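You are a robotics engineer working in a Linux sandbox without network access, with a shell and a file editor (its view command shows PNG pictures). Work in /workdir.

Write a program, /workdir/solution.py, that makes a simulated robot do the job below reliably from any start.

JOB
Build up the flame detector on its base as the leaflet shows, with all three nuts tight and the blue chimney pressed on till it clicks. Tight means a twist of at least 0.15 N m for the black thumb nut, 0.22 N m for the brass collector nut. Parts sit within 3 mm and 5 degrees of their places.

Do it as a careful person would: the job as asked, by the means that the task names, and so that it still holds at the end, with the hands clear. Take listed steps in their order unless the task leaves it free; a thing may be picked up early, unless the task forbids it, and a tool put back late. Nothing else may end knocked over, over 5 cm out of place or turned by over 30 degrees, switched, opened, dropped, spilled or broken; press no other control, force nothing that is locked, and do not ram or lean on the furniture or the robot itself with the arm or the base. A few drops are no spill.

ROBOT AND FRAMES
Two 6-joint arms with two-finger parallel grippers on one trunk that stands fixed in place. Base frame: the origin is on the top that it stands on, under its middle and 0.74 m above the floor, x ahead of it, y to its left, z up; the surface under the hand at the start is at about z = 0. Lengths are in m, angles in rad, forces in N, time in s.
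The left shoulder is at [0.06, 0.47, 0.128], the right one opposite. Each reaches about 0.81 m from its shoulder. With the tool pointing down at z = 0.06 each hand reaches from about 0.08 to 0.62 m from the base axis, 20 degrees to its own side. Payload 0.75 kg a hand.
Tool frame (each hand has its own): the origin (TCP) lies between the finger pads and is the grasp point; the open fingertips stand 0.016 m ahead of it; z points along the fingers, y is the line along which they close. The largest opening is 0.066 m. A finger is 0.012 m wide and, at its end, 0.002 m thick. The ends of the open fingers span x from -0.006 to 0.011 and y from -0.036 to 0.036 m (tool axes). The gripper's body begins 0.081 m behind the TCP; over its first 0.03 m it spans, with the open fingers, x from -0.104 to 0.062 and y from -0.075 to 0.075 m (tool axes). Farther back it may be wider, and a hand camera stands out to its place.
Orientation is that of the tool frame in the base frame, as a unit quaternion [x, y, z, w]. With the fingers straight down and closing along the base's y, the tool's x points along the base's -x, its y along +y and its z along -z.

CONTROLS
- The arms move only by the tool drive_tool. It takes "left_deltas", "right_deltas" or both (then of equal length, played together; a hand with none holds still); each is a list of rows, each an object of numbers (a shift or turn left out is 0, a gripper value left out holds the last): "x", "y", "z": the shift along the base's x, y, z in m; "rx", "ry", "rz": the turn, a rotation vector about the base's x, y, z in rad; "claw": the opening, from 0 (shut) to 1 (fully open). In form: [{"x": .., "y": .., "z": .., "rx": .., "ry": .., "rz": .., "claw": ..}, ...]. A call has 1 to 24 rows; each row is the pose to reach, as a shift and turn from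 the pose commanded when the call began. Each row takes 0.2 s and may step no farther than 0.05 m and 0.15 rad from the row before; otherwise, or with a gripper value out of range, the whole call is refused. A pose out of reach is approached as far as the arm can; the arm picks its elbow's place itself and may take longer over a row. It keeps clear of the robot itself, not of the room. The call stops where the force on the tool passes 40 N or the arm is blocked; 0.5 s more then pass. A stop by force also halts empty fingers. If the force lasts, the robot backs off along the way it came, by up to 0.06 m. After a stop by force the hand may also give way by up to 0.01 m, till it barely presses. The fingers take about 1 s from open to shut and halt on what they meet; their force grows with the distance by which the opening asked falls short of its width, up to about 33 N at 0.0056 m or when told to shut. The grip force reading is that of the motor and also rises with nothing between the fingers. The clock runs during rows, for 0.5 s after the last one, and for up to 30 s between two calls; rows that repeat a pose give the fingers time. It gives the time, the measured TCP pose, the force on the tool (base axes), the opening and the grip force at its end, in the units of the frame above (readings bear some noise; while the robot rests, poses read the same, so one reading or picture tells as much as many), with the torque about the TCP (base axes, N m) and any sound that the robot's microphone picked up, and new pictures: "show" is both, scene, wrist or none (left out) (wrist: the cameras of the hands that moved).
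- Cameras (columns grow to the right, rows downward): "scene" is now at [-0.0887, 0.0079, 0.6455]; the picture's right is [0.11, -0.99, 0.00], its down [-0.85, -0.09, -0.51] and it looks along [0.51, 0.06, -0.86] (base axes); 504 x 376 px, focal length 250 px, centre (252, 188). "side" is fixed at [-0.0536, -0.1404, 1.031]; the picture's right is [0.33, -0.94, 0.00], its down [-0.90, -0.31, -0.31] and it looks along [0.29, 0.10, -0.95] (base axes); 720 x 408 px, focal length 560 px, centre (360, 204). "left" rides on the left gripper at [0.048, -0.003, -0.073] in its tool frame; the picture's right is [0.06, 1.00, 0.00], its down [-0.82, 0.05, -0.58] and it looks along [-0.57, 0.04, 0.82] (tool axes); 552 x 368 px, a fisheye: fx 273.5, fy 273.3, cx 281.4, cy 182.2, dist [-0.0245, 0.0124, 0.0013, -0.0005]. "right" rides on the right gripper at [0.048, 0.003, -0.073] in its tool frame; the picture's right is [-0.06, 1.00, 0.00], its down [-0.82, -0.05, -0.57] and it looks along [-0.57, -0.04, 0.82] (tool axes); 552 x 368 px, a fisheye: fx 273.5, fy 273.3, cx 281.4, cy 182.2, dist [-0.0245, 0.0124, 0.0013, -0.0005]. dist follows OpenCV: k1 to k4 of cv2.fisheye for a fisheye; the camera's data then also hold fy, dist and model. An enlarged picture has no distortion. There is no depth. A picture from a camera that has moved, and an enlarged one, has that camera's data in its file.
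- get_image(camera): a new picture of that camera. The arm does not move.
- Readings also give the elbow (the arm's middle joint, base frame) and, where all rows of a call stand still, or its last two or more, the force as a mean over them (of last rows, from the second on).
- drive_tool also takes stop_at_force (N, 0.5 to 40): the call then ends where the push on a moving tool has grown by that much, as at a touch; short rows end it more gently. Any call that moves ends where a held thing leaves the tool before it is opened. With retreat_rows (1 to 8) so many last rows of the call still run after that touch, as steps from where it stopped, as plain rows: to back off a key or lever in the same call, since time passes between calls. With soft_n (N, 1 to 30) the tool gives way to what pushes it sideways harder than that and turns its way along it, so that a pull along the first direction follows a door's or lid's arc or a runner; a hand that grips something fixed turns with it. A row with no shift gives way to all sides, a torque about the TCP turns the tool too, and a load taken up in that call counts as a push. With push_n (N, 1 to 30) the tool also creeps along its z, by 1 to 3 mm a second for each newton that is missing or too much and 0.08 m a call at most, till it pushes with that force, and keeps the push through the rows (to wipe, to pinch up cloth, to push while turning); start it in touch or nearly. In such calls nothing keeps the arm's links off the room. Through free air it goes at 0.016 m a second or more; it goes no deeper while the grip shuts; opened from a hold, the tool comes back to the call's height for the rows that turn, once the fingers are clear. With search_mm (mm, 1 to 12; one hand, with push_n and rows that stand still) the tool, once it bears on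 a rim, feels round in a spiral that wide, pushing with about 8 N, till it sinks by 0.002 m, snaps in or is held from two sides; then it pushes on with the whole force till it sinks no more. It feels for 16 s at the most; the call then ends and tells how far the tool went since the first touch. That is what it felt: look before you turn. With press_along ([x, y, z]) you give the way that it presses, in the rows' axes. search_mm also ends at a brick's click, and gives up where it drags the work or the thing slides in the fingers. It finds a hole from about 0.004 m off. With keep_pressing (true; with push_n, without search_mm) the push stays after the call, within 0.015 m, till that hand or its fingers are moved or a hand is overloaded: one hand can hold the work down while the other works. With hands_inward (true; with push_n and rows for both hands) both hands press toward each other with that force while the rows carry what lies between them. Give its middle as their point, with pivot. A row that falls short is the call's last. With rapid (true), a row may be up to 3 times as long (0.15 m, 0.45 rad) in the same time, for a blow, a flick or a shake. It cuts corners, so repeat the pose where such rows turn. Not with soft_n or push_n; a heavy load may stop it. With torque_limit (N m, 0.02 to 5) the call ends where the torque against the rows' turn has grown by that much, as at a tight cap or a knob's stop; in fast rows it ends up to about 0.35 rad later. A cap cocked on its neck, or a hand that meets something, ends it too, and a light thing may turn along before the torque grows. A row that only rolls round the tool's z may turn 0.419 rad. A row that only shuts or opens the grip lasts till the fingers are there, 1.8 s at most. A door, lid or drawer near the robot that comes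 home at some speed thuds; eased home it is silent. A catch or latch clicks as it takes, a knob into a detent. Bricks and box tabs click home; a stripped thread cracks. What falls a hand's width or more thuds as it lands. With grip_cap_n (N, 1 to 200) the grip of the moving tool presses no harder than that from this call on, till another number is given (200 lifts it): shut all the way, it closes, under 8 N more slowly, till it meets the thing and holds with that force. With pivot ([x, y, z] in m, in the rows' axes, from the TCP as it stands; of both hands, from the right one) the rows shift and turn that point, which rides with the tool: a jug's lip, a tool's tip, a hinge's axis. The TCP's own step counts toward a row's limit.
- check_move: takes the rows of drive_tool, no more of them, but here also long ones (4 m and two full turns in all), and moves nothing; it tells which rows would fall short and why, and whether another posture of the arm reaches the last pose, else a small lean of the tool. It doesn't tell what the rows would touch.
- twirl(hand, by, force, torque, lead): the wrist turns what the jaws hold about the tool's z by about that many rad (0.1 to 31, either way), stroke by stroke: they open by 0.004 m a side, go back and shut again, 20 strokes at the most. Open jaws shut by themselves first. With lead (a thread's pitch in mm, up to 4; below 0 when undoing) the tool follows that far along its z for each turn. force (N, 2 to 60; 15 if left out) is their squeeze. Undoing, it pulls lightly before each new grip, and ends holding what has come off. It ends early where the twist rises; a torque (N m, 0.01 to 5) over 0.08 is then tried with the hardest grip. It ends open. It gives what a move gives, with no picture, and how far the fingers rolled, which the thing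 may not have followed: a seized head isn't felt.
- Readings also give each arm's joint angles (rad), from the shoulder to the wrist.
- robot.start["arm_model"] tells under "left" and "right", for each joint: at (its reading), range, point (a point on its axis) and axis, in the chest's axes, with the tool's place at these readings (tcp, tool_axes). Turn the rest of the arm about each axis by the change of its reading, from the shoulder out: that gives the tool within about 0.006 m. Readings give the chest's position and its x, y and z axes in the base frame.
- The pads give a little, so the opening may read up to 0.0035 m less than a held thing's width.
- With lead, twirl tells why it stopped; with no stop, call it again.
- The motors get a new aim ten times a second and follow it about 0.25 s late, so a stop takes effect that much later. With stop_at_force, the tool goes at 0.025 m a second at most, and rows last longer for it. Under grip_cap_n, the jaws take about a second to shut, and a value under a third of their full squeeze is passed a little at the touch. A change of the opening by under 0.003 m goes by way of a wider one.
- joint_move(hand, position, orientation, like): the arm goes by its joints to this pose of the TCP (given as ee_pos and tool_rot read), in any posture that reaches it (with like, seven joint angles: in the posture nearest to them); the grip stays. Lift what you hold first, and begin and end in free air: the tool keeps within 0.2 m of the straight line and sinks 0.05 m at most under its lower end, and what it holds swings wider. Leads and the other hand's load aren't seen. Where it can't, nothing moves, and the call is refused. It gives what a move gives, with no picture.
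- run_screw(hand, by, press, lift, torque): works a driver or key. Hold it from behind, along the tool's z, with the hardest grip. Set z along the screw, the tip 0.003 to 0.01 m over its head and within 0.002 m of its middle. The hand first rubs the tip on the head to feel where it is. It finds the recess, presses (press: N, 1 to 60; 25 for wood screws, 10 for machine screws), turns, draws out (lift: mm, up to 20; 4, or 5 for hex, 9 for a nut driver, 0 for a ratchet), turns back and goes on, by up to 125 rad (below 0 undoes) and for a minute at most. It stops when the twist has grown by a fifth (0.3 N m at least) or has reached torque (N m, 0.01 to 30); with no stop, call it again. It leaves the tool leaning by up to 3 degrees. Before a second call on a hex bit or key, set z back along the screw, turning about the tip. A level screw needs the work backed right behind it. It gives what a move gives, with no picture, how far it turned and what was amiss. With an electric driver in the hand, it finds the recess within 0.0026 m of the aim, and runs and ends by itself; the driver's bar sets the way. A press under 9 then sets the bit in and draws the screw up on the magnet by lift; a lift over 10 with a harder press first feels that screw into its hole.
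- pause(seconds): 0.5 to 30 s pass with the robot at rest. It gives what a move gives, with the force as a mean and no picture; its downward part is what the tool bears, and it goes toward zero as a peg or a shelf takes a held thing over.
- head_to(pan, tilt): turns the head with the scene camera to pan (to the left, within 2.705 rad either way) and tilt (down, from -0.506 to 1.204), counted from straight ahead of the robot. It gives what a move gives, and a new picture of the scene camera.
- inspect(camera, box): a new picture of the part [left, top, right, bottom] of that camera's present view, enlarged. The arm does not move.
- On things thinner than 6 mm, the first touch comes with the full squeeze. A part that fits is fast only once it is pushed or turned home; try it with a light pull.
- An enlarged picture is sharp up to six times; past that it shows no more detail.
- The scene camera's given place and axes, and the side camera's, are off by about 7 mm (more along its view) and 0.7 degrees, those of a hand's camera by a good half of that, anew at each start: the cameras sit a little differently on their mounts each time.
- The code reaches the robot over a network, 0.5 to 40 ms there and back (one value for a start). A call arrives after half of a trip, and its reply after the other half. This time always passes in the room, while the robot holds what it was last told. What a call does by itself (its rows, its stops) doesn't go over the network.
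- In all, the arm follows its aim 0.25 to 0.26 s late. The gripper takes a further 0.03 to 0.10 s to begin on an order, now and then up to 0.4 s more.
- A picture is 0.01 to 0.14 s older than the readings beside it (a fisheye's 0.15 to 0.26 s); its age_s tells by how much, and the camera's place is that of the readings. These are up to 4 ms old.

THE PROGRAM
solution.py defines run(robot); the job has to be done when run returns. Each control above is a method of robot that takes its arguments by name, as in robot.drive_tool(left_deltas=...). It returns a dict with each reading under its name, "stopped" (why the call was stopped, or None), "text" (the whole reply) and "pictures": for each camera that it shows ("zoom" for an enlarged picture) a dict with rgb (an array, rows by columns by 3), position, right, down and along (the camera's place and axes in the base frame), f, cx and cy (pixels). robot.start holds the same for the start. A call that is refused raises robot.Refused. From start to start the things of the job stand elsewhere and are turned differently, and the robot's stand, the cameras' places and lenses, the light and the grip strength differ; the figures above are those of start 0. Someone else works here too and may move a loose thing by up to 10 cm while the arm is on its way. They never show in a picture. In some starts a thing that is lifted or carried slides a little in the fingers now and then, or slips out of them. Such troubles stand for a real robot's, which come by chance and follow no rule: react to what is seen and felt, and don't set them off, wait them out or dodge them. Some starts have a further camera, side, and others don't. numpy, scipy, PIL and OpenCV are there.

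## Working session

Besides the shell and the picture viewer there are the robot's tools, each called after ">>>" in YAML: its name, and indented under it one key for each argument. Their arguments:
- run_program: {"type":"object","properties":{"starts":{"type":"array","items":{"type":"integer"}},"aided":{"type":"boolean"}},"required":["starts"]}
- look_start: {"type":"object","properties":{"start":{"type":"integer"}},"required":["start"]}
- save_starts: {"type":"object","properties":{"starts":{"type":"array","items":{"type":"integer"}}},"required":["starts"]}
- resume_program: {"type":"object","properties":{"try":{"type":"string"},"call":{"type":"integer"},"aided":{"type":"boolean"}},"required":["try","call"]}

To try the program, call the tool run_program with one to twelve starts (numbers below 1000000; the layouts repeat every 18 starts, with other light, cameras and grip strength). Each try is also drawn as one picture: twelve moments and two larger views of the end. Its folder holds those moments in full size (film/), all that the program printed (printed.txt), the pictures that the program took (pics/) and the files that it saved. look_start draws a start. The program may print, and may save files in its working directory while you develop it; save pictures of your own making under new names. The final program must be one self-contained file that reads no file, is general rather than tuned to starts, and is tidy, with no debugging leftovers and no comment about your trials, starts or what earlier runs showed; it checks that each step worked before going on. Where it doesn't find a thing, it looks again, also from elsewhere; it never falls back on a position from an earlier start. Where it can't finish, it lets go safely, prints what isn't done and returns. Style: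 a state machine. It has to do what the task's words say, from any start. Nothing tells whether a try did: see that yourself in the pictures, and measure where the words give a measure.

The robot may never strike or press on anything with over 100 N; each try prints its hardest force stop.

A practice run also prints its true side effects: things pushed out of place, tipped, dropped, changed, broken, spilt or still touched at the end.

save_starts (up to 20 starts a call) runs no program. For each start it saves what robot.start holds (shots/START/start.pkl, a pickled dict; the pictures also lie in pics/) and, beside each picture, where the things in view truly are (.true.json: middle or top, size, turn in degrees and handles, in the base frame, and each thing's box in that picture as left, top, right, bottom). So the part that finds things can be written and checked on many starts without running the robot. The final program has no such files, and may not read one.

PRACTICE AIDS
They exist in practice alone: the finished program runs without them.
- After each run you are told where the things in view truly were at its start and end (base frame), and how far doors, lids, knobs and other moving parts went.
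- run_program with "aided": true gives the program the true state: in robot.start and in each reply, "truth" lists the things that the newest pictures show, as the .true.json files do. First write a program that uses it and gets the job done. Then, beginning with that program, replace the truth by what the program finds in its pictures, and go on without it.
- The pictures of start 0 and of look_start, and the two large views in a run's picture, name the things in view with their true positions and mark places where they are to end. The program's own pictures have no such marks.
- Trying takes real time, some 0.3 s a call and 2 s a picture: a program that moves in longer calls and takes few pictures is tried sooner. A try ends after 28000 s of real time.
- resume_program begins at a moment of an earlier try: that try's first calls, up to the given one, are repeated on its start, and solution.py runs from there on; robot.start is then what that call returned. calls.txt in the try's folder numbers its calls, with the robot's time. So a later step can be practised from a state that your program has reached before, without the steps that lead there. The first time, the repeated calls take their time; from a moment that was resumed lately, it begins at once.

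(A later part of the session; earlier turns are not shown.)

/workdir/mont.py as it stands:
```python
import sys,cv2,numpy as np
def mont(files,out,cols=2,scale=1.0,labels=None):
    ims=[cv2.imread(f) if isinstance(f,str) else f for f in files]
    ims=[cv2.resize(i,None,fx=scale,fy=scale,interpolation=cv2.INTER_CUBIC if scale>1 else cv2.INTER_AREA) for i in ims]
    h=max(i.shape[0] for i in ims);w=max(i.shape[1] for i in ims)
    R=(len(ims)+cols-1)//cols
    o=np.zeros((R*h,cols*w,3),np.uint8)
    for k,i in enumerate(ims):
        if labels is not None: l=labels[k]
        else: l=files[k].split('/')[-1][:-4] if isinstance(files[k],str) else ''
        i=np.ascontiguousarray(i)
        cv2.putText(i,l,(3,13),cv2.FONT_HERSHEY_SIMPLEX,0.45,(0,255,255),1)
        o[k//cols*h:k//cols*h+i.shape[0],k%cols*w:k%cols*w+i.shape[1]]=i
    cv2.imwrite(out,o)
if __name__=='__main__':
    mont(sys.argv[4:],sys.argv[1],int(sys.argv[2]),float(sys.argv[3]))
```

```bash
cd /workdir; cd runs/010_start11; cut -c1-210 trace.txt | sed -e "s/stopped in row.*asked[^]]*/STOP/" | sed -n 121,260p
```

```text
233 obs [0.48] p [-12.6   6.9  68.7] tilt 6.2 change [ 0.3 -0.3  0.4] [-0.2  0.6  0.7] TRUE [-15.  10.  66.] yaw -90 tilt 6 base [255.  62.] -90
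236 obs [0.5] p [-12.8   7.3  82.4] tilt 5.9 change [ 0. -0.  0.] [-0.  0.  0.] TRUE [-15.  12.  80.] yaw -90 tilt 6 base [255.  62.] -90
245   settle calls 9 miss [ 15.5  -7.6 -48.4] [ 2.6  1.9 -0.2]
247 obs [0.51] p [-15.8   7.3 107.8] tilt 3.3 change [0. 0. 0.] [-0.   0.   0.1] TRUE [-17.  11. 105.] yaw -90 tilt 3 base [255.  62.] -90
256   settle calls 9 miss [ 18.  -12.6 -72.6] [ 4.1  2.9 -0.8]
257   push [ -0.6  -0.2 -91.5] went [ -4.5   3.3 -63.7] F [-1.6  4.4 -2.4] w 28.5 ['STOP] TRUE [-24.  20.  65.] yaw -89 til
258   push [ -0.2  -0.1 -27.7] went [ 0.1 -0.3 -0.3] F [ 3.5 -4.8  4.3] w 28.5 ['STOP] TRUE [-24.  20.  64.] yaw -89 tilt 7
260 obs [0.49] p [-21.6  14.2  67.5] tilt 7.1 change [-1.   0.  -0.9] [-0.2 -1.9  0.1] TRUE [-24.  20.  64.] yaw -89 tilt 7 base [255.  62.] -90
263 obs [0.5] p [-21.8  15.6  79.4] tilt 6.7 change [-0.  0.  0.] [ 0. -0. -0.] TRUE [-24.  21.  78.] yaw -90 tilt 7 base [255.  62.] -90
272   settle calls 9 miss [ 19.3 -11.1 -49.2] [ 3.2  1.8 -0.6]
274 obs [0.51] p [-19.4  10.8 109.4] tilt 4.0 change [ 0.  -0.  -0.1] [ 0. -0. -0.] TRUE [-21.  15. 107.] yaw -90 tilt 4 base [255.  62.] -90
283   settle calls 9 miss [ 22.1 -15.9 -76. ] [ 5.4  3.1 -1.2]
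284   push [ -0.7  -0.3 -94.9] went [ -3.8   3.3 -76.3] F [-3.4  6.1 -2.7] w 28.5 ['STOP] TRUE [-28.  23.  56.] yaw -90 til
285   push [ -0.1  -0.1 -18.6] went [-0.4 -1.1 -1.6] F [-0.4  0.3  2.3] w 28.5 ['STOP] TRUE [-28.  22.  54.] yaw -90 tilt 1
286   push [ -0.1  -0.  -16.9] went [ 0.  -0.1  0.1] F [-1.4  3.7  1.6] w 28.5 ['STOP] TRUE [-28.  22.  54.] yaw -90 tilt 1
288 obs [0.48] p [-25.2  15.2  57.6] tilt 9.9 change [-2.2  0.2 -0.8] [-0.2 -2.  -0.2] TRUE [-28.  22.  54.] yaw -90 tilt 10 base [255.  62.] -90
291 obs [0.49] p [-25.3  17.4  76.3] tilt 9.0 change [ 0.6 -0.1 -0.8] [ 0.1 -1.3  0.2] TRUE [-28.  24.  74.] yaw -90 tilt 9 base [255.  62.] -90
300   settle calls 9 miss [ 21.8  -9.5 -61.2] [ 6.7  3.8 -1.3]
302 obs [0.52] p [-21.8   8.8 120.4] tilt 7.8 change [ 0.1 -0.2 -0. ] [0.1 0.1 0.1] TRUE [-24.  15. 118.] yaw -89 tilt 8 base [255.  62.] -90
311   settle calls 9 miss [ 25.5 -15.9 -85.9] [ 8.4  4.6 -2.2]
312   push [  -1.1   -0.5 -104.7] went [ -3.1   2.8 -92.6] F [ 0.2 -0.9  0.7] w 28.5 [] TRUE [-31.  24.  49.] yaw -89 tilt 11 base [255.  62.] -90
314 obs [0.49] p [-27.7  20.   51.1] tilt 11.3 change [-0.1  0.2 -0.1] [-0.1 -0.1 -0.1] TRUE [-31.  24.  49.] yaw -89 tilt 11 base [255.  62.] -90
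317 obs [0.49] p [-28.7  24.2  71.1] tilt 9.3 change [-0. -0.  0.] [ 0. -0. -0.] TRUE [-32.  28.  71.] yaw -89 tilt 9 base [255.  62.] -90
317 == SET_DOWN 2 left t 473.8
319   push [ -0.  -0. -32.] went [  1.3  -1.  -23.9] F [-0.1  0.2 -1.1] w 28.5 ['STOP] TRUE [-163.  195.   -2.] yaw -120 ti
322 == CHOOSE 2 left t 489.6
322 plan 0.0 left lean 0 tool [-0.01, -0.04, -1.0] open 45 cpu 0.1
324 exam detector housing 0.74 mid [ 92.3 255.8  26.6] tilt 1 moved [ 1.3  0.1 -1.1] err [-0.7 -2.2  0.6] tilt 0
324 == PICK 2 left t 493.9
324 plan 0.0 left lean 0 tool [0.01, -0.01, -1.0] open 45 cpu 0.2
326 exam detector housing 0.72 mid [ 92.4 255.9  26.7] tilt 0 moved [0.1 0.1 0. ] err [-0.6 -2.1  0.7] tilt 0
327   settle calls 1 miss [-0.2 -0.9 -0.5] [ 0.1 -0.2 -0.4]
328   push [  0.1   0.  -22.7] went [  0.8   0.1 -21.8] F [ 0.  -0.6  2. ] w 45.2 [] TRUE [-162.  196.   -4.] yaw -120 tilt 0 base [255.  62.] -90
330 == CARRY 2 left t 509.4
331 in hand 0.62 held [1.1 0.1 8.6] axis [ 0.1 -0. ] change [-0.3  0.1 -0.3] [-0.  -0.2 -0.3] w 28.1
331 == INSERT 2 left t 509.4
334 obs [0.5] p [ 0.6 -7.5 83.1] tilt 1.3 change [ 0.1 -0.1 -0.1] [ 0.1  0.1 -0. ] TRUE [-1. -7. 81.] yaw -91 tilt 1 base [255.  62.] -90
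336   settle calls 2 miss [-0.3 -0.4  0.6] [0.  0.1 0. ]
338 obs [0.55] p [ 0.6  0.5 58. ] tilt 0.1 change [ 0.1 -0.1 -0.3] [ 0.1 -0.1  0.1] TRUE [-1.  1. 56.] yaw -90 tilt 1 base [255.  62.] -90
347   settle calls 9 miss [-1.   0.3 -0.2] [-0.1 -0.1 -0.1]
348   push [ -0.   -0.  -19.2] went [-0.3  0.1 -9.6] F [ 0.9 -2.2  1.8] w 28.1 ['STOP] TRUE [-1.  0. 48.] yaw -90 tilt 1 ba
349   push [-0.  -0.  -9.6] went [-0.3  0.3 -5. ] F [-0.1 -0.5  1.4] w 28.1 [] TRUE [-1.  1. 43.] yaw -90 tilt 1 base [255.  62.] -90
351 obs [0.61] p [ 0.9  0.6 44.2] tilt 0.4 change [-0.2  0.3  0.4] [-0.3  0.1 -0.1] TRUE [-1.  1. 43.] yaw -90 tilt 1 base [255.  62.] -90
354 == CHECK 2 left t 557.3
356 placed [0.69, 0.65] 0.65 p [ 0.8  0.2 41.4] tilt 0.4 TRUE [-1.  1. 40.] yaw -90 tilt 0 base [255.  62.] -90
356 ## Step 3 is done: the detector housing is in its place.
356 == CHOOSE 3 left t 557.3
356 plan 0.2 right lean 0 tool [0.0, 0.0, -1.0] open 37 cpu 0.2
356 plan 0.2 right lean 0 tool [0.0, 0.0, -1.0] open 37 cpu 0.4
359 exam black thumb nut 0.66 mid [137.8 -97.3   8. ] tilt 0 moved [-0.2  0.7  1. ] err [-0.2  0.7  1. ] tilt 0
359 == PICK 3 right t 567.7
359 plan 0.2 right lean 0 tool [0.0, 0.0, -1.0] open 37 cpu 0.3
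361 exam black thumb nut 0.56 mid [137.8 -98.    8.2] tilt 1 moved [-0.  -0.6  0.2] err [-0.2  0.   1.2] tilt 0
364   settle calls 3 miss [-2.3  0.1 -0.7] [0.2 0.2 0. ]
365   push [  0.   -0.  -13.2] went [ -0.8  -0.3 -11.4] F [-0.1  1.1  2.5] w 37.0 [] TRUE [-117. -160.   -4.] yaw -28 tilt 0 base [255.  62.] -90
367 == CARRY 3 right t 584.9
368 in hand 0.58 held [-0.  -0.2 13.8] axis [0.2 0.2] change [-0.5 -0.2 -0.1] [ 0.2 -0.3 -0. ] w 20.8
368 == INSERT 3 right t 584.9
373 obs [0.72, 0.54, (0.53, 0.5)] p [  8.5 -43.5  74.7] tilt 2.0 change [ 0.1  0.  -0. ] [-0.1  0.1 -0. ] TRUE [  9. -43.  73.] yaw -28 tilt 2 base [255.  62.] -90
380   settle calls 7 miss [-0.   0.5  1.4] [ 0.2 -0.2 -0.1]
385   settle calls 5 miss [ 0.5 -0.3 -2. ] [ 0.  -0.1  0.3]
386   push [  0.1  -0.1 -10. ] went [-0.3  0.1 -2.8] F [-1.1 -0.6 -0.5] w 20.6 ['STOP] TRUE [  8. -46.  56.] yaw -20 tilt 0
387   push [ 0.  -0.1 -7.2] went [-1.2 -0.9  0.3] F [-2.6 -5.4 -1. ] w 20.6 ['STOP] TRUE [  7. -46.  56.] yaw -20 tilt 0 ba
391 obs [0.75, 0.53, (0.62, 0.61)] p [  8.1 -46.2  56.9] tilt 0.3 change [-0.1 -0.   0.6] [-0.1 -0.3 -0. ] TRUE [  7. -46.  56.] yaw -20 tilt 0 base [254.  60.] -91
396 obs [0.76, 0.53, (0.57, 0.51)] p [  8.1 -46.8  67.5] tilt 0.5 change [ 0.   0.  -0.1] [ 0.1 -0.   0. ] TRUE [  7. -47.  68.] yaw -20 tilt 1 base [254.  60.] -91
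405   settle calls 9 miss [-2.1  0.6 -0.6] [ 0.1 -0.2 -0.1]
409   settle calls 4 miss [-0.4 -0.2  0. ] [-0.1 -0.1 -0.1]
410   push [ 0.1 -0.1 -8. ] went [ 0.1 -0.8 -6. ] F [-1.8 -4.9 -4.6] w 20.4 ['STOP] TRUE [  7. -48.  54.] yaw -19 tilt 0 ba
414 obs [0.74, 0.52, (0.62, 0.61)] p [  8.1 -48.4  54.9] tilt 0.2 change [ 0.2  0.  -0. ] [-0.2 -0.2 -0. ] TRUE [  7. -49.  54.] yaw -19 tilt 0 base [254.  60.] -91
419 obs [0.73, 0.53, (0.59, 0.53)] p [  7.9 -49.7  66. ] tilt 0.5 change [-0.1 -0.   0.1] [ 0.1 -0.2  0. ] TRUE [  7. -50.  67.] yaw -19 tilt 1 base [254.  60.] -91
422   settle calls 3 miss [ 0.3 -0.5 -0.7] [ 0.  -0.1  0. ]
424   settle calls 2 miss [-0.4 -0.1  1.1] [-0.2 -0.2  0.2]
425   push [ 0.  -0.1 -6.9] went [-0.1 -0.5 -4.7] F [-3.4 -6.4 -1.7] w 20.4 ['STOP] TRUE [  7. -49.  54.] yaw -18 tilt 0 ba
429 obs [0.74, 0.52, (0.61, 0.6)] p [  8.1 -48.4  54.9] tilt 0.1 change [-0. -0. -0.] [ 0.1 -0.1  0. ] TRUE [  7. -49.  54.] yaw -18 tilt 0 base [254.  60.] -91
434 obs [0.74, 0.54, (0.58, 0.51)] p [  8.1 -48.9  69.2] tilt 0.3 change [-0.1 -0.   0.1] [-0.  -0.2 -0. ] TRUE [  7. -49.  70.] yaw -18 tilt 1 base [254.  60.] -91
438   settle calls 4 miss [-0.3  0.  -0.8] [ 0.3  0.2 -0.1]
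438   settle calls 0 miss [-0.3  0.  -0.8] [ 0.3  0.2 -0.1]
439   push [ 0.  -0.1 -8.8] went [ 0.2 -0.4 -6.6] F [ 0.3  0.3 -3.1] w 20.4 ['STOP] TRUE [  7. -48.  54.] yaw -18 tilt 0 ba
443 obs [0.76, 0.52, (0.6, 0.6)] p [  8.1 -48.5  54.9] tilt 0.1 change [ 0.2  0.1 -0.1] [-0.3 -0.3 -0. ] TRUE [  7. -48.  54.] yaw -18 tilt 0 base [254.  60.] -91
448 obs [0.77, 0.53, (0.58, 0.53)] p [  8.3 -48.5  65.8] tilt 0.2 change [-0.4 -0.   0.2] [ 0.1 -1.3  0. ] TRUE [  6. -48.  67.] yaw -18 tilt 1 base [253.  58.] -92
448 == SET_DOWN 3 right t 695.0
450   push [ -0.   -0.  -31.4] went [ -1.4  -1.8 -23.8] F [-2.9 -4.8  0.2] w 20.4 ['STOP] TRUE [ 76. -99.  -4.] yaw -17 til
453 == CHOOSE 3 right t 712.2
453 plan 0.2 right lean 0 tool [0.0, 0.0, -1.0] open 37 cpu 0.2
453 plan 0.3 right lean 0 tool [0.0, 0.02, -1.0] open 37 cpu 0.5
455 exam black thumb nut 0.69 mid [ 268.6 -347.     8.8] tilt 0 moved [1.6 1.  1.8] err [1.6 1.  1.8] tilt 0
455 == PICK 3 right t 717.9
455 plan 0.2 right lean 0 tool [0.01, 0.0, -1.0] open 37 cpu 0.2
457 exam black thumb nut 0.62 mid [ 268.6 -347.1    9. ] tilt 0 moved [-0.  -0.1  0.2] err [1.6 0.9 2. ] tilt 0
459   settle calls 2 miss [0.4 0.2 0.3] [ 0.1 -0.1 -0.2]
460   push [  0.   -0.  -12.3] went [ -1.3  -0.8 -12.4] F [0.1 0.8 2.3] w 36.9 [] TRUE [  14. -406.   -4.] yaw 117 tilt 0 base [253.  58.] -92
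462 == CARRY 3 right t 732.9
463 in hand 0.58 held [-2.5 -0.1 10.8] axis [0.2 0.1] change [-0.6 -0.1 -1.2] [ 0.1 -0.   0. ] w 20.5
463 == INSERT 3 right t 732.9
469 obs [0.72, 0.52, (0.58, 0.57)] p [ 14.7 -47.7  70.2] tilt 1.3 change [ 0.  0. -0.] [-0.1 -0.  -0. ] TRUE [ 13. -48.  69.] yaw 146 tilt 1 base [253.  58.] -92
476   settle calls 7 miss [-0.5  0.2  0.7] [ 0.4 -0.   0.4]
482   settle calls 6 miss [ 0.1 -0.6  0.8] [ 0.1 -0.2  0. ]
483   push [ 0.1 -0.  -7.2] went [ 0.1 -0.8 -3.2] F [-1.2 -1.  -2.4] w 20.3 ['STOP] TRUE [  6. -48.  54.] yaw 141 tilt 0 ba
484   push [ 0. -0. -4.] went [-0.4 -0.  -0. ] F [ 0.  -1.3  2.8] w 20.3 [] TRUE [  6. -48.  54.] yaw 141 tilt 0 base [253.  59.] -92
488 obs [0.74, 0.53, (0.62, 0.61)] p [  7.7 -48.1  54.9] tilt 0.3 change [-0.5  0.   0.2] [-0.1 -0.6 -0. ] TRUE [  6. -48.  54.] yaw 141 tilt 0 base [253.  59.] -92
493 obs [0.73, 0.53, (0.65, 0.62)] p [  6.6 -51.7  60.2] tilt 1.1 change [ 0.1  0.  -0.1] [0. 0. 0.] TRUE [  5. -52.  61.] yaw 141 tilt 1 base [253.  59.] -92
499   settle calls 6 miss [-0.3  0.1  1.3] [-0.1  0.  -0.1]
499   settle calls 0 miss [-0.3  0.1  1.3] [-0.1  0.  -0.1]
500   push [ 0.  -0.  -6.7] went [-0.3  0.2 -3.9] F [-1.7 -4.  -4.8] w 20.2 ['STOP] TRUE [  6. -49.  54.] yaw 141 tilt 0 ba
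504 obs [0.73, 0.52, (0.63, 0.62)] p [  8.  -48.2  55. ] tilt 0.3 change [-0.1  0.   0. ] [-0.1 -0.2 -0. ] TRUE [  6. -49.  54.] yaw 141 tilt 0 base [253.  59.] -92
509 obs [0.72, 0.53, (0.61, 0.55)] p [  7.3 -50.7  65.1] tilt 1.1 change [ 0.1 -0.  -0.1] [0.1 0.2 0. ] TRUE [  5. -51.  65.] yaw 141 tilt 1 base [253.  59.] -92
517   settle calls 8 miss [0.2 0.1 2. ] [0.  0.1 0.1]
517   settle calls 0 miss [0.2 0.1 2. ] [0.  0.1 0.1]
518   push [ 0. -0. -6.] went [-0.1 -0.6 -2.4] F [-2.2 -5.6 -1.4] w 20.2 ['STOP] TRUE [  6. -49.  54.] yaw 142 tilt 0 base 
519   push [ 0.  -0.  -3.6] went [ 0.  -0.2  0.2] F [-1.1 -1.   0.4] w 20.2 [] TRUE [  6. -49.  54.] yaw 142 tilt 0 base [253.  59.] -92
523 obs [0.72, 0.52, (0.63, 0.62)] p [  8.  -48.7  55.3] tilt 0.1 change [-0.6  0.1  0.3] [-0.3 -0.3 -0. ] TRUE [  6. -49.  54.] yaw 142 tilt 0 base [253.  59.] -92
528 obs [0.73, 0.53, (0.63, 0.6)] p [  8.2 -49.   63.8] tilt 0.6 change [-0.  -0.   0.1] [-0.   0.1 -0. ] TRUE [  6. -49.  65.] yaw 142 tilt 1 base [253.  59.] -92
533   settle calls 5 miss [ 0.2 -0.1  0.5] [-0.3 -0.1  0.3]
533   settle calls 0 miss [ 0.2 -0.1  0.5] [-0.3 -0.1  0.3]
534   push [ 0.  -0.1 -7.5] went [-0.1 -0.5 -5.7] F [-1.1 -3.7 -4.1] w 20.0 ['STOP] TRUE [  6. -48.  54.] yaw 140 tilt 0 ba
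538 obs [0.71, 0.51, (0.62, 0.61)] p [  8.2 -48.1  55. ] tilt 0.5 change [-0.5  0.1 -0. ] [-0.1 -0.6  0. ] TRUE [  6. -48.  54.] yaw 140 tilt 0 base [253.  58.] -93
543 obs [0.72, 0.53, (0.62, 0.56)] p [  7.6 -50.5  64.3] tilt 0.7 change [-0.  -0.   0.1] [0.1 0.1 0. ] TRUE [  5. -50.  64.] yaw 140 tilt 1 base [253.  58.] -93
543 == SET_DOWN 3 right t 839.4
545   push [ -0.   -0.  -32.3] went [ -1.6  -1.2 -26.1] F [-0.5 -1.2  0.4] w 20.0 ['STOP] TRUE [-100.  -17.   -4.] yaw 172 
548 == CHOOSE 3 right t 858.0
548 plan 0.3 right lean 0 tool [0.0, 0.02, -1.0] open 37 cpu 0.6
548 plan 0.2 left lean 0 tool [-0.01, 0.03, -1.0] open 37 cpu 0.3
552 exam black thumb nut 0.61 mid [152.   40.8   7.2] tilt 1 moved [-0.6 -1.  -0.2] err [-1.  -0.2  0.2] tilt 0
552 == PICK 3 left t 870.5
552 plan 0.3 right lean 0 tool [-0.01, -0.01, -1.0] open 37 cpu 0.9
556 exam black thumb nut 0.58 mid [152.3  41.3   6.4] tilt 0 moved [ 0.3  0.6 -0.8] err [-0.7  0.3 -0.6] tilt 0
558   settle calls 2 miss [-0.1 -0.4  0.2] [ 0.1 -0.1 -0.1]
559   push [ -0.1  -0.  -12.3] went [ -0.9  -0.1 -14.2] F [0.7 1.5 2. ] w 36.9 [] TRUE [-100.  -17.   -4.] yaw 172 tilt 0 base [253.  58.] -93
561 == CARRY 3 right t 895.0
562 in hand 0.58 held [ 0.3 -0.2  8.2] axis [ 0.3 -0.1] change [-0.3 -0.1 -1.8] [-0.1 -0.2  0. ] w 20.7
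562 == INSERT 3 right t 895.0
567 obs [0.76, 0.52, (0.55, 0.52)] p [ 10.6 -44.1  82.9] tilt 2.4 change [ 0.1  0.  -0.1] [-0.1  0.1 -0. ] TRUE [  8. -44.  81.] yaw 125 tilt 2 base [253.  58.] -93
576   settle calls 9 miss [ 1.  -0.7 -0.4] [ 0.1  0.  -0.2]
581   settle calls 5 miss [-0.6  0.2 -0.8] [-0.3 -0.1 -0.1]
582   push [ 0.  -0.1 -8.8] went [-0.2 -0.1 -4.4] F [-0.8 -2.2 -4.5] w 20.7 ['STOP] TRUE [  6. -48.  54.] yaw 125 tilt 0 ba
583   push [ 0.  -0.  -4.4] went [-0.8 -0.1  2. ] F [-1.3 -1.5  1.3] w 20.7 [] TRUE [  6. -48.  56.] yaw 123 tilt 0 base [253.  58.] -93
587 obs [0.73, 0.51, (0.61, 0.61)] p [  8.3 -48.2  56.8] tilt 0.3 change [-0.4 -0.1  0.3] [ 0.3 -0.6  0. ] TRUE [  5. -48.  56.] yaw 123 tilt 0 base [253.  58.] -93
592 obs [0.73, 0.51, (0.61, 0.6)] p [  7.4 -50.4  62.7] tilt 0.7 change [ 0.   0.  -0.1] [-0.1 -0.  -0. ] TRUE [  4. -50.  62.] yaw 123 tilt 1 base [253.  58.] -93
595   settle calls 3 miss [-0.1  0.2  0.1] [-0.2  0.2 -0.1]
595   settle calls 0 miss [-0.1  0.2  0.1] [-0.2  0.2 -0.1]
```

```bash
cd /workdir; ls runs/010_start3/pics | head -20 | tr '\n' ' '; ls runs/010_start11/*.jpg | head -60 | xargs -n1 basename | tr '\n' ' '; cd runs/010_start11; python3 ../../mont.py /tmp/m.png 2 1.0 0109_obs.jpg 0117_obs.jpg 0127_obs.jpg 0160_placed.jpg 0196_placed.jpg 0209_obs.jpg
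```

```text
000_left.json 000_left.png 000_right.json 000_right.png 000_scene.json 000_scene.png 000_side.json 000_side.png 005_scene.json 005_scene.png 006_scene.json 006_scene.png 007_zoom.json 007_zoom.png 008_zoom.json 008_zoom.png 009_zoom.json 009_zoom.png 010_zoom.json 010_zoom.png 0037_exam.jpg 0039_exam.jpg 0044_held.jpg 0049_obs.jpg 0062_obs.jpg 0069_placed.jpg 0072_exam.jpg 0074_exam.jpg 0095_exam.jpg 0097_exam.jpg 0104_held.jpg 0109_obs.jpg 0117_obs.jpg 0127_obs.jpg 0130_obs.jpg 0138_obs.jpg 0148_obs.jpg 0151_obs.jpg 0160_placed.jpg 0162_exam.jpg 0169_placed.jpg 0171_exam.jpg 0178_placed.jpg 0180_exam.jpg 0187_placed.jpg 0189_exam.jpg 0196_placed.jpg 0198_exam.jpg 0200_exam.jpg 0205_held.jpg 0209_obs.jpg 0220_obs.jpg 0233_obs.jpg 0236_obs.jpg 0247_obs.jpg 0260_obs.jpg 0263_obs.jpg 0274_obs.jpg 0288_obs.jpg 0291_obs.jpg 0302_obs.jpg 0314_obs.jpg 0317_obs.jpg 0324_exam.jpg 0326_exam.jpg 0331_held.jpg 0334_obs.jpg 0338_obs.jpg 0351_obs.jpg 0356_placed.jpg 0359_exam.jpg 0361_exam.jpg 0368_held.jpg 0373_obs.jpg 0391_obs.jpg 0396_obs.jpg 0414_obs.jpg 0419_obs.jpg 0429_obs.jpg 0434_obs.jpg 
```

View /tmp/m.png

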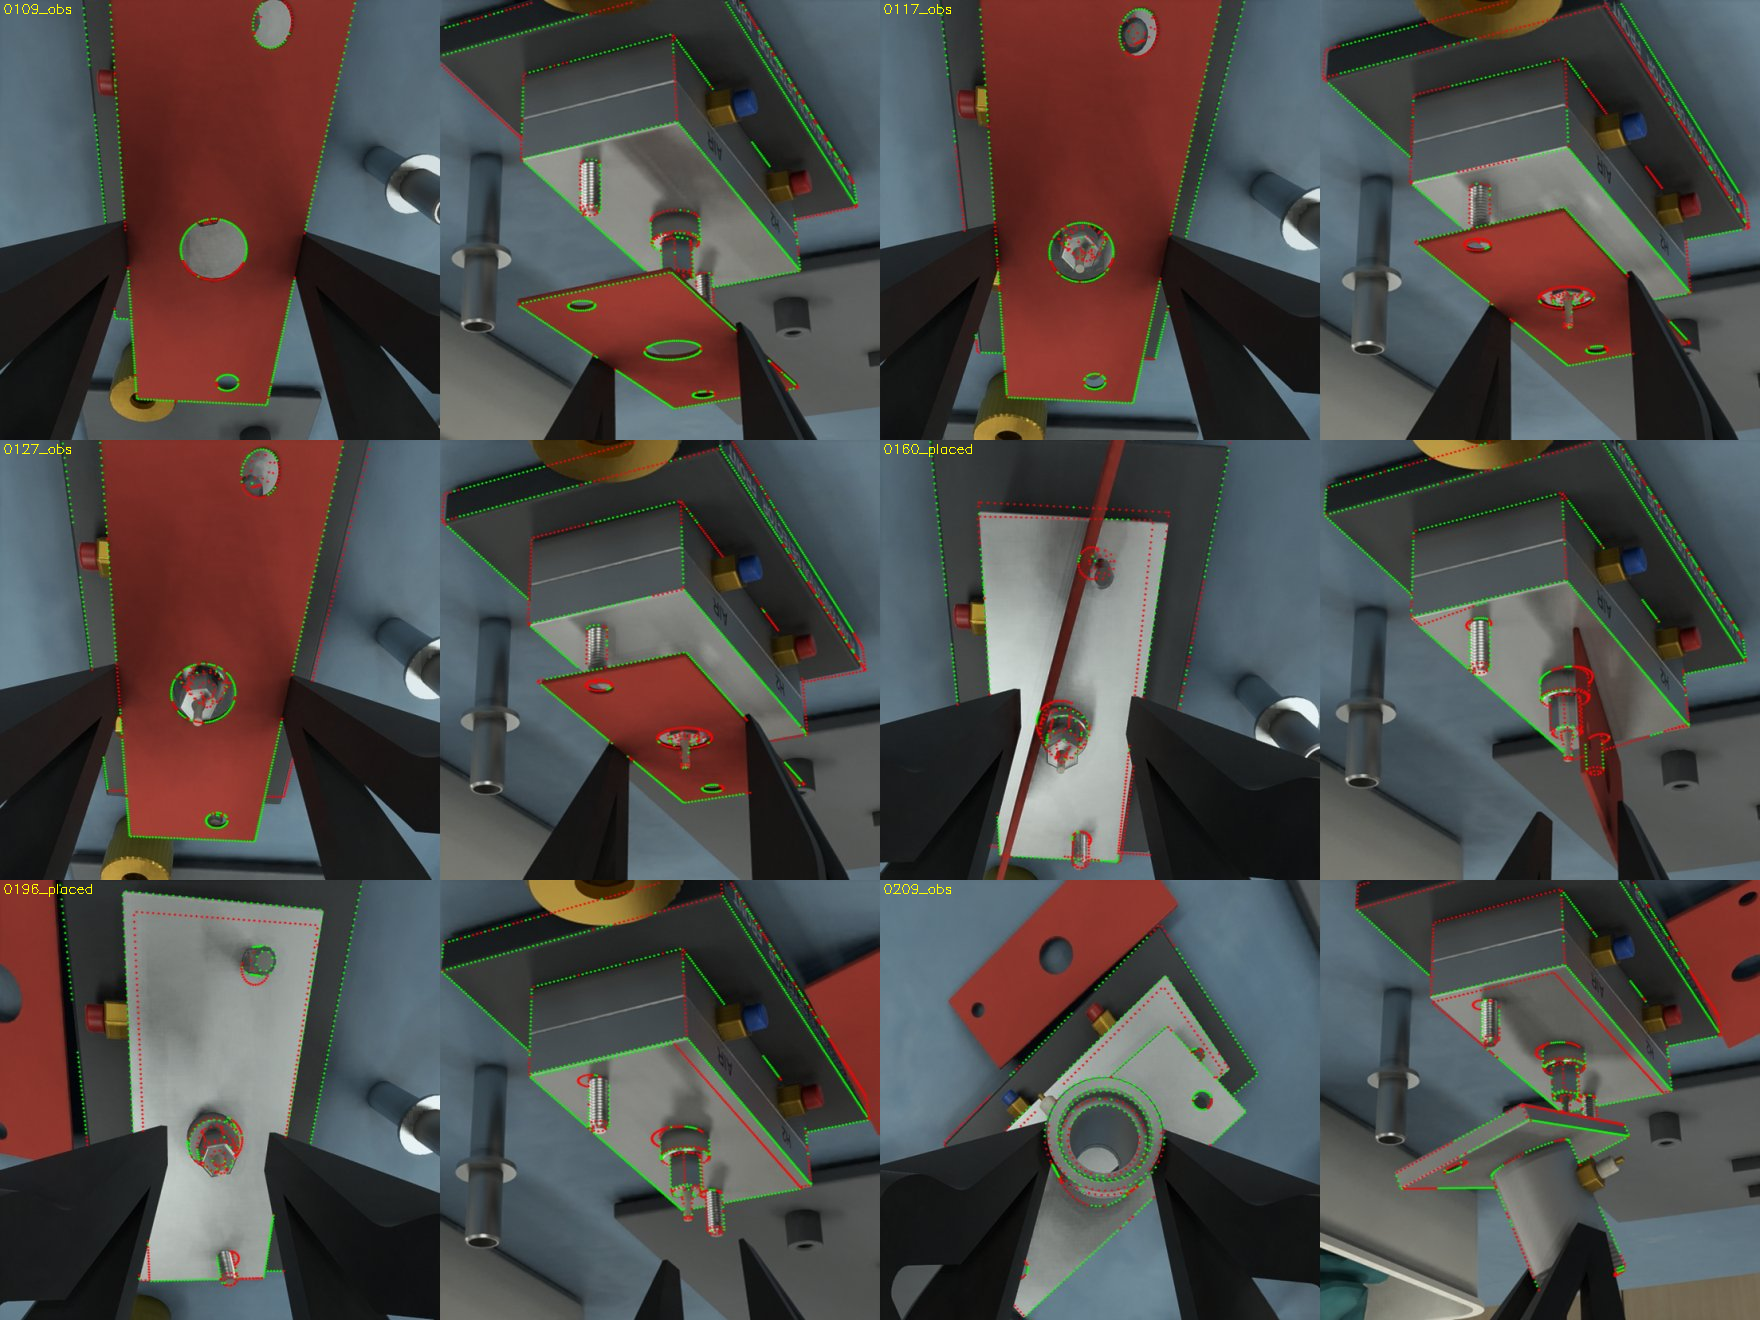

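```bash
cd /workdir; cd runs/010_start11; cut -c1-200 trace.txt | sed -e "s/stopped in row.*/STOP/" | sed -n 261,840p | grep -v "settle calls\| plan " | awk '/roll M/{n++; if(n%6!=1) next} {print}' | grep -n "" | sed -n 8,125p | cut -d: -f2-
```

```text
653 obs [0.69, 0.48, (0.0, 0.07)] p [  6.3 -47.2  53.1] tilt 0.7 change [0. 0. 0.] [0. 0. 0.] TRUE [ -2. -50.  65.] yaw 133 tilt 5 base [247.  50.] -98
656 == CHECK 3 right t 1044.6
660 placed [0.66, 0.48] 0.05 p [  7.1 -47.7  54.3] tilt 0.8 TRUE [ -7. -52.  50.] yaw 120 tilt 57 base [247.  50.] -98
665 placed [0.6, 0.49] 0.06 p [  8.7 -47.2  47.3] tilt 3.3 TRUE [ -7. -52.  50.] yaw 120 tilt 57 base [247.  50.] -98
665 == SURVEY 3 right t 1050.7
678 == CHOOSE 3 right t 1064.5
681 exam black thumb nut 0.29 mid [238.5  -2.   54.1] tilt 3 moved [-1.5  0.  -6.9] err [-1.5  0.  -6.9] tilt 57
684 exam black thumb nut 0.34 mid [237.8  -2.7  59.2] tilt 24 moved [-2.2 -0.7 -1.8] err [-2.2 -0.7 -1.8] tilt 57
684 == PICK 3 left t 1079.2
688 exam black thumb nut 0.12 mid [238.4  -2.   58.8] tilt 20 moved [ 0.6  0.7 -0.4] err [-1.6 -0.  -2.2] tilt 57
688 ## Step 4: the black thumb nut is no longer where it was.
688 == RECOVER 3 right t 1091.8
690 == CHECK 3 right t 1094.6
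694 placed [0.62, 0.49] 0.05 p [  8.  -47.9  48.1] tilt 1.6 TRUE [ -7. -52.  50.] yaw 120 tilt 57 base [247.  50.] -98
699 placed [0.61, 0.49] 0.07 p [  8.9 -49.4  53.3] tilt 6.5 TRUE [ -7. -52.  50.] yaw 120 tilt 57 base [247.  50.] -98
699 == SURVEY 3 right t 1101.1
712 == CHOOSE 3 right t 1114.3
715 exam black thumb nut 0.28 mid [238.4  -1.8  54. ] tilt 3 moved [-1.6  0.2 -7. ] err [-1.6  0.2 -7. ] tilt 57
718 exam black thumb nut 0.34 mid [237.8  -2.6  59.5] tilt 23 moved [-2.2 -0.6 -1.5] err [-2.2 -0.6 -1.5] tilt 57
718 == PICK 3 left t 1129.3
722 exam black thumb nut 0.14 mid [232.1  -4.7  58.3] tilt 21 moved [-5.7 -2.1 -1.2] err [-7.9 -2.7 -2.7] tilt 57
722 ## Step 4: the black thumb nut is no longer where it was.
722 == RECOVER 3 right t 1141.8
724 == CHECK 3 right t 1144.7
728 placed [0.62, 0.49] 0.05 p [  7.9 -48.   47.9] tilt 0.8 TRUE [ -7. -52.  50.] yaw 120 tilt 57 base [247.  50.] -98
733 placed [0.62, 0.49] 0.06 p [  9.  -49.3  53.4] tilt 5.5 TRUE [ -7. -52.  50.] yaw 120 tilt 57 base [247.  50.] -98
733 == SURVEY 3 right t 1151.2
746 == CHOOSE 3 right t 1165.0
749 exam black thumb nut 0.30 mid [238.5  -2.   54.1] tilt 3 moved [-1.5 -0.  -6.9] err [-1.5 -0.  -6.9] tilt 57
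749 == PICK 3 left t 1173.2
754 exam black thumb nut 0.15 mid [238.6  -1.2  57.3] tilt 3 moved [0.  0.8 3.3] err [-1.4  0.8 -3.7] tilt 57
754 ## Step 4: the black thumb nut is no longer where it was.
754 == RECOVER 3 right t 1188.0
756 == CHECK 3 right t 1190.8
760 placed [0.67, 0.49] 0.04 p [  8.  -49.3  53.2] tilt 4.3 TRUE [ -7. -52.  50.] yaw 120 tilt 57 base [247.  50.] -98
765 placed [0.6, 0.48] 0.05 p [  8.  -47.6  47.4] tilt 2.6 TRUE [ -7. -52.  50.] yaw 120 tilt 57 base [247.  50.] -98
765 == SURVEY 3 right t 1196.1
778 == CHOOSE 3 right t 1209.5
781 exam black thumb nut 0.26 mid [238.4  -2.1  54. ] tilt 2 moved [-1.6 -0.1 -7. ] err [-1.6 -0.1 -7. ] tilt 57
784 exam black thumb nut 0.45 mid [239.4  -1.5  59.6] tilt 59 moved [-0.6  0.5 -1.4] err [-0.6  0.5 -1.4] tilt 57
784 == PICK 3 left t 1224.6
789 exam black thumb nut 0.55 mid [238.9  -1.5  60.8] tilt 57 moved [-0.5  0.   1.2] err [-1.1  0.5 -0.2] tilt 57
791   push [  0.   -0.  -20.4] went [ -0.5   1.1 -20.3] F [-0.2  0.5  2.4] w 36.9 [] TRUE [ -7. -52.  50.] yaw 120 tilt 57 base [247.  50.] -98
793 == CARRY 3 right t 1251.4
794 in hand 0.62 held [-0.1 -0.2 11.7] axis [-25.9  -0.7] change [ 0.5 -0.1 -0.5] [-0.6  2.8  0.5] w 20.5
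794 == INSERT 3 right t 1251.4
800 obs [0.46, 0.48, (0.67, 0.58)] p [ 12.2 -42.2  84. ] tilt 1.2 change [ 0.3  0.  -0.5] [ 0.   0.1 -0. ] TRUE [  5. -45.  82.] yaw -14 tilt 2 base [247.  50.] -98
805   push [ 0.1 -0.1 -9. ] went [ 0.3  0.6 -3.8] F [ 0.8  1.6 -2.5] w 20.5 ['STOP
806   push [ 0.1 -0.  -5.2] went [0. 0. 0.] F [-0.5  0.8  3.7] w 20.5 [] TRUE [  1. -49.  54.] yaw -12 tilt 0 base [247.  50.] -98
810 obs [0.58, 0.48, (0.64, 0.57)] p [  8.3 -48.9  55.7] tilt 0.7 change [-0.8  0.   0.8] [-0.4 -0.   0.3] TRUE [  1. -49.  54.] yaw -12 tilt 0 base [247.  50.] -98
815 obs [0.55, 0.47, (0.65, 0.57)] p [  7.7 -50.   58.2] tilt 0.2 change [-1.1  0.1  0.5] [-0.1 -1.9  0.1] TRUE [ -1. -51.  56.] yaw -12 tilt 0 base [247.  49.] -98
827   push [ 0.1 -0.  -7. ] went [-0.1 -0.3 -1.5] F [-1.9 -3.5  2.5] w 20.4 ['STOP
828   push [ 0.  -0.  -5.5] went [-0.1 -0.   0.1] F [-0.2 -1.4  0.9] w 20.4 [] TRUE [  1. -48.  54.] yaw -12 tilt 0 base [246.  48.] -99
832 obs [0.59, 0.5, (0.64, 0.6)] p [  8.2 -48.3  55.7] tilt 0.6 change [-0.4 -0.   0.7] [-0.2 -0.1  0.1] TRUE [  1. -48.  54.] yaw -12 tilt 0 base [246.  48.] -99
837 obs [0.59, 0.49, (0.64, 0.63)] p [  8.2 -48.6  58.2] tilt 1.8 change [-1.8  0.   0.9] [-0.1 -3.5  0.1] TRUE [  0. -51.  57.] yaw -12 tilt 2 base [246.  48.] -99
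854   push [ 0.1 -0.  -6.5] went [ 0.1 -0.5 -1.5] F [-0.1 -0.1  0.9] w 20.0 ['STOP
855   push [ 0. -0. -5.] went [-0.   0.  -0.1] F [ 0.9  0.2 -0.2] w 20.0 ['STOP
859 obs [0.57, 0.47, (0.65, 0.56)] p [  8.2 -48.7  56.1] tilt 0.6 change [-0.5  0.1  0.6] [-0.2 -0.5  0.2] TRUE [  0. -48.  54.] yaw -11 tilt 0 base [246.  47.] -99
864 obs [0.41, 0.47, (0.66, 0.55)] p [  8.2 -50.2  61.7] tilt 1.1 change [-0.4 -0.   0.1] [ 0.1 -1.9 -0. ] TRUE [  0. -47.  60.] yaw -11 tilt 1 base [244.  42.] -101
883   push [ 0.1  0.1 -7.9] went [-0.1  0.   0.1] F [ 0.1  0.3 -0.8] w 20.1 ['STOP
887 obs [0.41, 0.43, (0.67, 0.59)] p [  8.4 -49.3  57.8] tilt 1.0 change [ 3.5 -0.  -0.5] [ 0.1  0.2 -0. ] TRUE [ -1. -48.  54.] yaw -9 tilt 0 base [242.  37.] -101
892 obs [0.44, 0.42, (0.66, 0.57)] p [  9.4 -49.7  58.9] tilt 0.8 change [-0.3 -0.   0.3] [ 0.1 -1.1 -0. ] TRUE [ -2. -49.  59.] yaw -9 tilt 1 base [241.  35.] -102
892 == SET_DOWN 3 right t 1390.5
894   push [ -0.  -0. -34.] went [  1.5   1.5 -27.6] F [1.  0.1 1.3] w 20.1 ['STOP
897 == CHOOSE 3 right t 1409.2
901 exam black thumb nut 0.63 mid [132.  -15.1   7.3] tilt 0 moved [-0.7 -1.  -0.3] err [-1.  -0.1  0.3] tilt 0
901 == PICK 3 left t 1421.1
903 exam black thumb nut 0.58 mid [131.7 -14.7   7.5] tilt 0 moved [-0.3  0.4  0.2] err [-1.3  0.3  0.5] tilt 0
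905   push [  0.1  -0.  -14. ] went [  0.6   0.5 -13.9] F [-1.1 -1.2  1.7] w 36.7 [] TRUE [-108.  -50.   -4.] yaw 15 tilt 0 base [241.  35.] -102
907 == CARRY 3 left t 1434.1
908 in hand 0.62 held [-0.6  0.  12.1] axis [ 0.3 -0.1] change [-0.2  0.   0. ] [-0.1 -0.5 -0. ] w 20.2
908 == INSERT 3 left t 1434.1
914 obs [0.47, 0.5, (0.56, 0.46)] p [  9.2 -52.   83.7] tilt 0.9 change [ 0.5 -0.  -0.5] [ 0.1  0.8 -0. ] TRUE [ -3. -53.  82.] yaw 33 tilt 2 base [241.  35.] -102
928   push [ 0.1 -0.1 -9.8] went [ 0.6  0.4 -5.2] F [ 0.7 -4.6  1.2] w 20.2 ['STOP
929   push [ 0.  -0.  -4.6] went [-0. -0.  0.] F [-0.6  1.8  0.8] w 20.2 [] TRUE [ -2. -49.  54.] yaw 34 tilt 0 base [240.  35.] -102
933 obs [0.41, 0.52, (0.56, 0.49)] p [  8.5 -47.6  55.8] tilt 1.4 change [ 0.5 -0.1  0. ] [ 0.4  1.1 -0. ] TRUE [ -2. -49.  54.] yaw 34 tilt 0 base [240.  35.] -102
938 obs [0.54, 0.46, (0.55, 0.46)] p [ 10.2 -45.8  59.7] tilt 1.1 change [-0.7  0.1  2. ] [-0.4 -1.7  0. ] TRUE [  0. -46.  58.] yaw 33 tilt 1 base [239.  36.] -103
946   push [ 0.1 -0.  -5.9] went [ 0.1 -0.1 -1.3] F [ 1.  -1.5  2. ] w 20.2 ['STOP
950 obs [0.52, 0.47, (0.58, 0.5)] p [  8.9 -48.   55.3] tilt 0.8 change [ 0.1 -0.2  1.2] [ 1.   0.4 -0. ] TRUE [ -3. -48.  54.] yaw 33 tilt 0 base [239.  36.] -103
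955 obs [0.43, 0.52, (0.57, 0.41)] p [  8.9 -47.7  61.3] tilt 0.6 change [-0.6 -0.   0.1] [ 0.3 -2.5 -0. ] TRUE [ -3. -49.  65.] yaw 32 tilt 2 base [237.  37.] -104
959   push [ 0.  -0.2 -9.2] went [ 0.3 -0.9 -8.7] F [ 0.3 -1.5  1.7] w 20.2 ['STOP
963 obs [0.52, 0.55, (0.59, 0.55)] p [  8.9 -48.   55.9] tilt 6.0 change [1.6 0.1 0.4] [-0.7  6.6  0.1] TRUE [ -4. -49.  55.] yaw 33 tilt 6 base [238.  37.] -104
968 obs [0.53, 0.55, (0.6, 0.44)] p [  7.5 -45.9  60.2] tilt 6.9 change [ 0.   0.  -0.1] [-0. -0.  0.] TRUE [ -5. -47.  64.] yaw 33 tilt 7 base [238.  37.] -104
978   push [ 0.1 -0.  -8.3] went [ 0.7 -0.8 -7.9] F [ 0.2 -1.4  6. ] w 20.2 [] TRUE [ -4. -49.  54.] yaw 33 tilt 0 base [237.  37.] -104
982 obs [0.56, 0.54, (0.6, 0.49)] p [  8.6 -48.7  55. ] tilt 0.2 change [-0.6 -0.1  0.6] [ 0.5 -0.1 -0.1] TRUE [ -4. -49.  54.] yaw 33 tilt 0 base [237.  37.] -104
987 obs [0.55, 0.56, (0.6, 0.44)] p [  8.3 -48.5  55.3] tilt 0.5 change [-0.1 -0.1 -0.2] [ 0.4 -1.2 -0.1] TRUE [ -5. -48.  59.] yaw 33 tilt 0 base [235.  40.] -106
987 == SET_DOWN 3 left t 1544.7
990   push [ -0.   -0.  -33.3] went [  1.7  -0.1 -26.9] F [ 0.1 -3.6  1.6] w 20.2 ['STOP
993 == CHOOSE 3 left t 1569.8
997 exam black thumb nut 0.65 mid [133.7  -1.8   7.2] tilt 1 moved [ 0.6  1.1 -0.3] err [-0.3  0.2  0.2] tilt 0
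997 == PICK 3 right t 1581.7
999 exam black thumb nut 0.59 mid [133.4  -1.4   7.2] tilt 1 moved [-0.3  0.4 -0.1] err [-0.6  0.6  0.2] tilt 0
1001   push [  0.1   0.1 -13. ] went [ -0.6  -0.4 -12.4] F [ 0.9 -0.5  0.7] w 37.1 [] TRUE [-101.  -42.   -4.] yaw 16 tilt 0 base [235.  40.] -106
1003 == CARRY 3 right t 1596.0
1004 in hand 0.58 held [-0.5 -0.2 10.7] axis [0.4 0.4] change [ 0.  -0.2 -1.9] [ 0.4 -0.3  0. ] w 20.3
1004 == INSERT 3 right t 1596.0
1009 obs [0.56, 0.44, (0.55, 0.44)] p [  8.3 -42.1  80.2] tilt 2.0 change [-0.2  0.   0.3] [-0.2 -0.4 -0. ] TRUE [ -4. -43.  79.] yaw -30 tilt 2 base [235.  40.] -106
1014   push [ 0.1  0.  -8.2] went [-0.4 -0.1 -4.6] F [-0.5 -1.9 -2.9] w 20.3 ['STOP
1015   push [ 0.   0.  -3.6] went [-0.   0.  -0.1] F [-1.7 -2.2  4.6] w 20.3 [] TRUE [ -6. -48.  54.] yaw -30 tilt 0 base [235.  40.] -106
1019 obs [0.52, 0.43, (0.57, 0.5)] p [  8.1 -48.1  54.7] tilt 0.6 change [ 0.3  0.  -0.3] [-0.   0.5 -0. ] TRUE [ -6. -48.  54.] yaw -30 tilt 0 base [235.  40.] -106
1022 == CHECK 3 right t 1621.0
1026 placed [0.53, 0.45] 0.50 p [  7.9 -48.7  55.5] tilt 1.0 TRUE [ -6. -48.  54.] yaw -30 tilt 0 base [235.  40.] -106
1026 == SCREW 3 right t 1621.0
1031 placed [0.55, 0.45] 0.49 p [  8.5 -48.7  55.6] tilt 0.9 TRUE [ -6. -48.  54.] yaw -30 tilt 0 base [235.  40.] -106
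1037   push [ -0.   -0.  -22.9] went [ -0.7   0.7 -23. ] F [0.9 0.6 1.5] w 31.2 [] TRUE [ -6. -48.  54.] yaw -30 tilt 0 base [235.  40.] -106
1039   roll M 0.07 w 21.2 tcp [  7.7 -49.2  67.1] F [-0.1 -3.1  0. ] [] TRUE [ -6. -48.  54.] yaw -103 tilt 0 base [235.  40.] -106
1051   roll M 0.07 w 20.5 tcp [  7.8 -49.   67.1] F [-2.5 -3.6  0.7] [] TRUE [ -5. -48.  53.] yaw -179 tilt 0 base [234.  40.] -106
1073   tighten rolled 1.22 False M [0.03, 0.05, 0.02, 0.01, -0.01, 0.04, 0.05, 0.01, 0.05, 0.04, 0.02, 0.03, 0.04, 0.02, -0.01] [] grip 32.6 TRUE [ -7. -48.  52.] yaw -105 tilt 0 base [232.  40.] -108
1079   roll M -0.00 w 20.5 tcp [  4.6 -48.4  69.6] F [-3.2 -6.7 -0.8] [] TRUE [ -7. -48.  51.] yaw 91 tilt 0 base [232.  40.] -108
1091   roll M 0.02 w 20.8 tcp [  5.4 -48.6  69. ] F [-5.5 -3.2  1.7] [] TRUE [ -7. -49.  51.] yaw 33 tilt 0 base [233.  41.] -107
1103   roll M 0.07 w 19.1 tcp [ 10.1 -51.7  64.3] F [-7.7 -8.1 -0.1] [] TRUE [ -3. -48.  51.] yaw 41 tilt 0 base [238.  42.] -103
1115   roll M 0.03 w 20.9 tcp [ 17.1 -44.8  67.4] F [-0.1  2.2  0.3] [] TRUE [ -1. -49.  50.] yaw 45 tilt 0 base [241.  44.] -101
1127   roll M 0.03 w 20.7 tcp [ 14.9 -46.6  67.6] F [ 0.4 -3.3 -2.3] [] TRUE [ -2. -49.  49.] yaw -28 tilt 0 base [241.  43.] -101
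1139   roll M 0.04 w 20.6 tcp [  9.2 -48.4  68. ] F [ 0.4 -1.6 -2.9] [] TRUE [ -6. -49.  49.] yaw 179 tilt 0 base [236.  40.] -106
1151   roll M 0.05 w 20.9 tcp [  6.4 -49.9  67.2] F [1.  1.7 0.2] [] TRUE [ -7. -49.  47.] yaw 146 tilt 0 base [233.  38.] -108
1163   roll M 0.06 w 20.9 tcp [  6.1 -50.2  67.4] F [-2.3 -2.4 -1.4] [] TRUE [ -7. -49.  46.] yaw 66 tilt 0 base [233.  38.] -108
1172   tighten rolled 0.10 True M [-0.0, 0.28] [] grip 33.1 TRUE [ -7. -48.  46.] yaw -36 tilt 0 base [233.  38.] -108
1175 == CHECK 3 right t 1913.9
```

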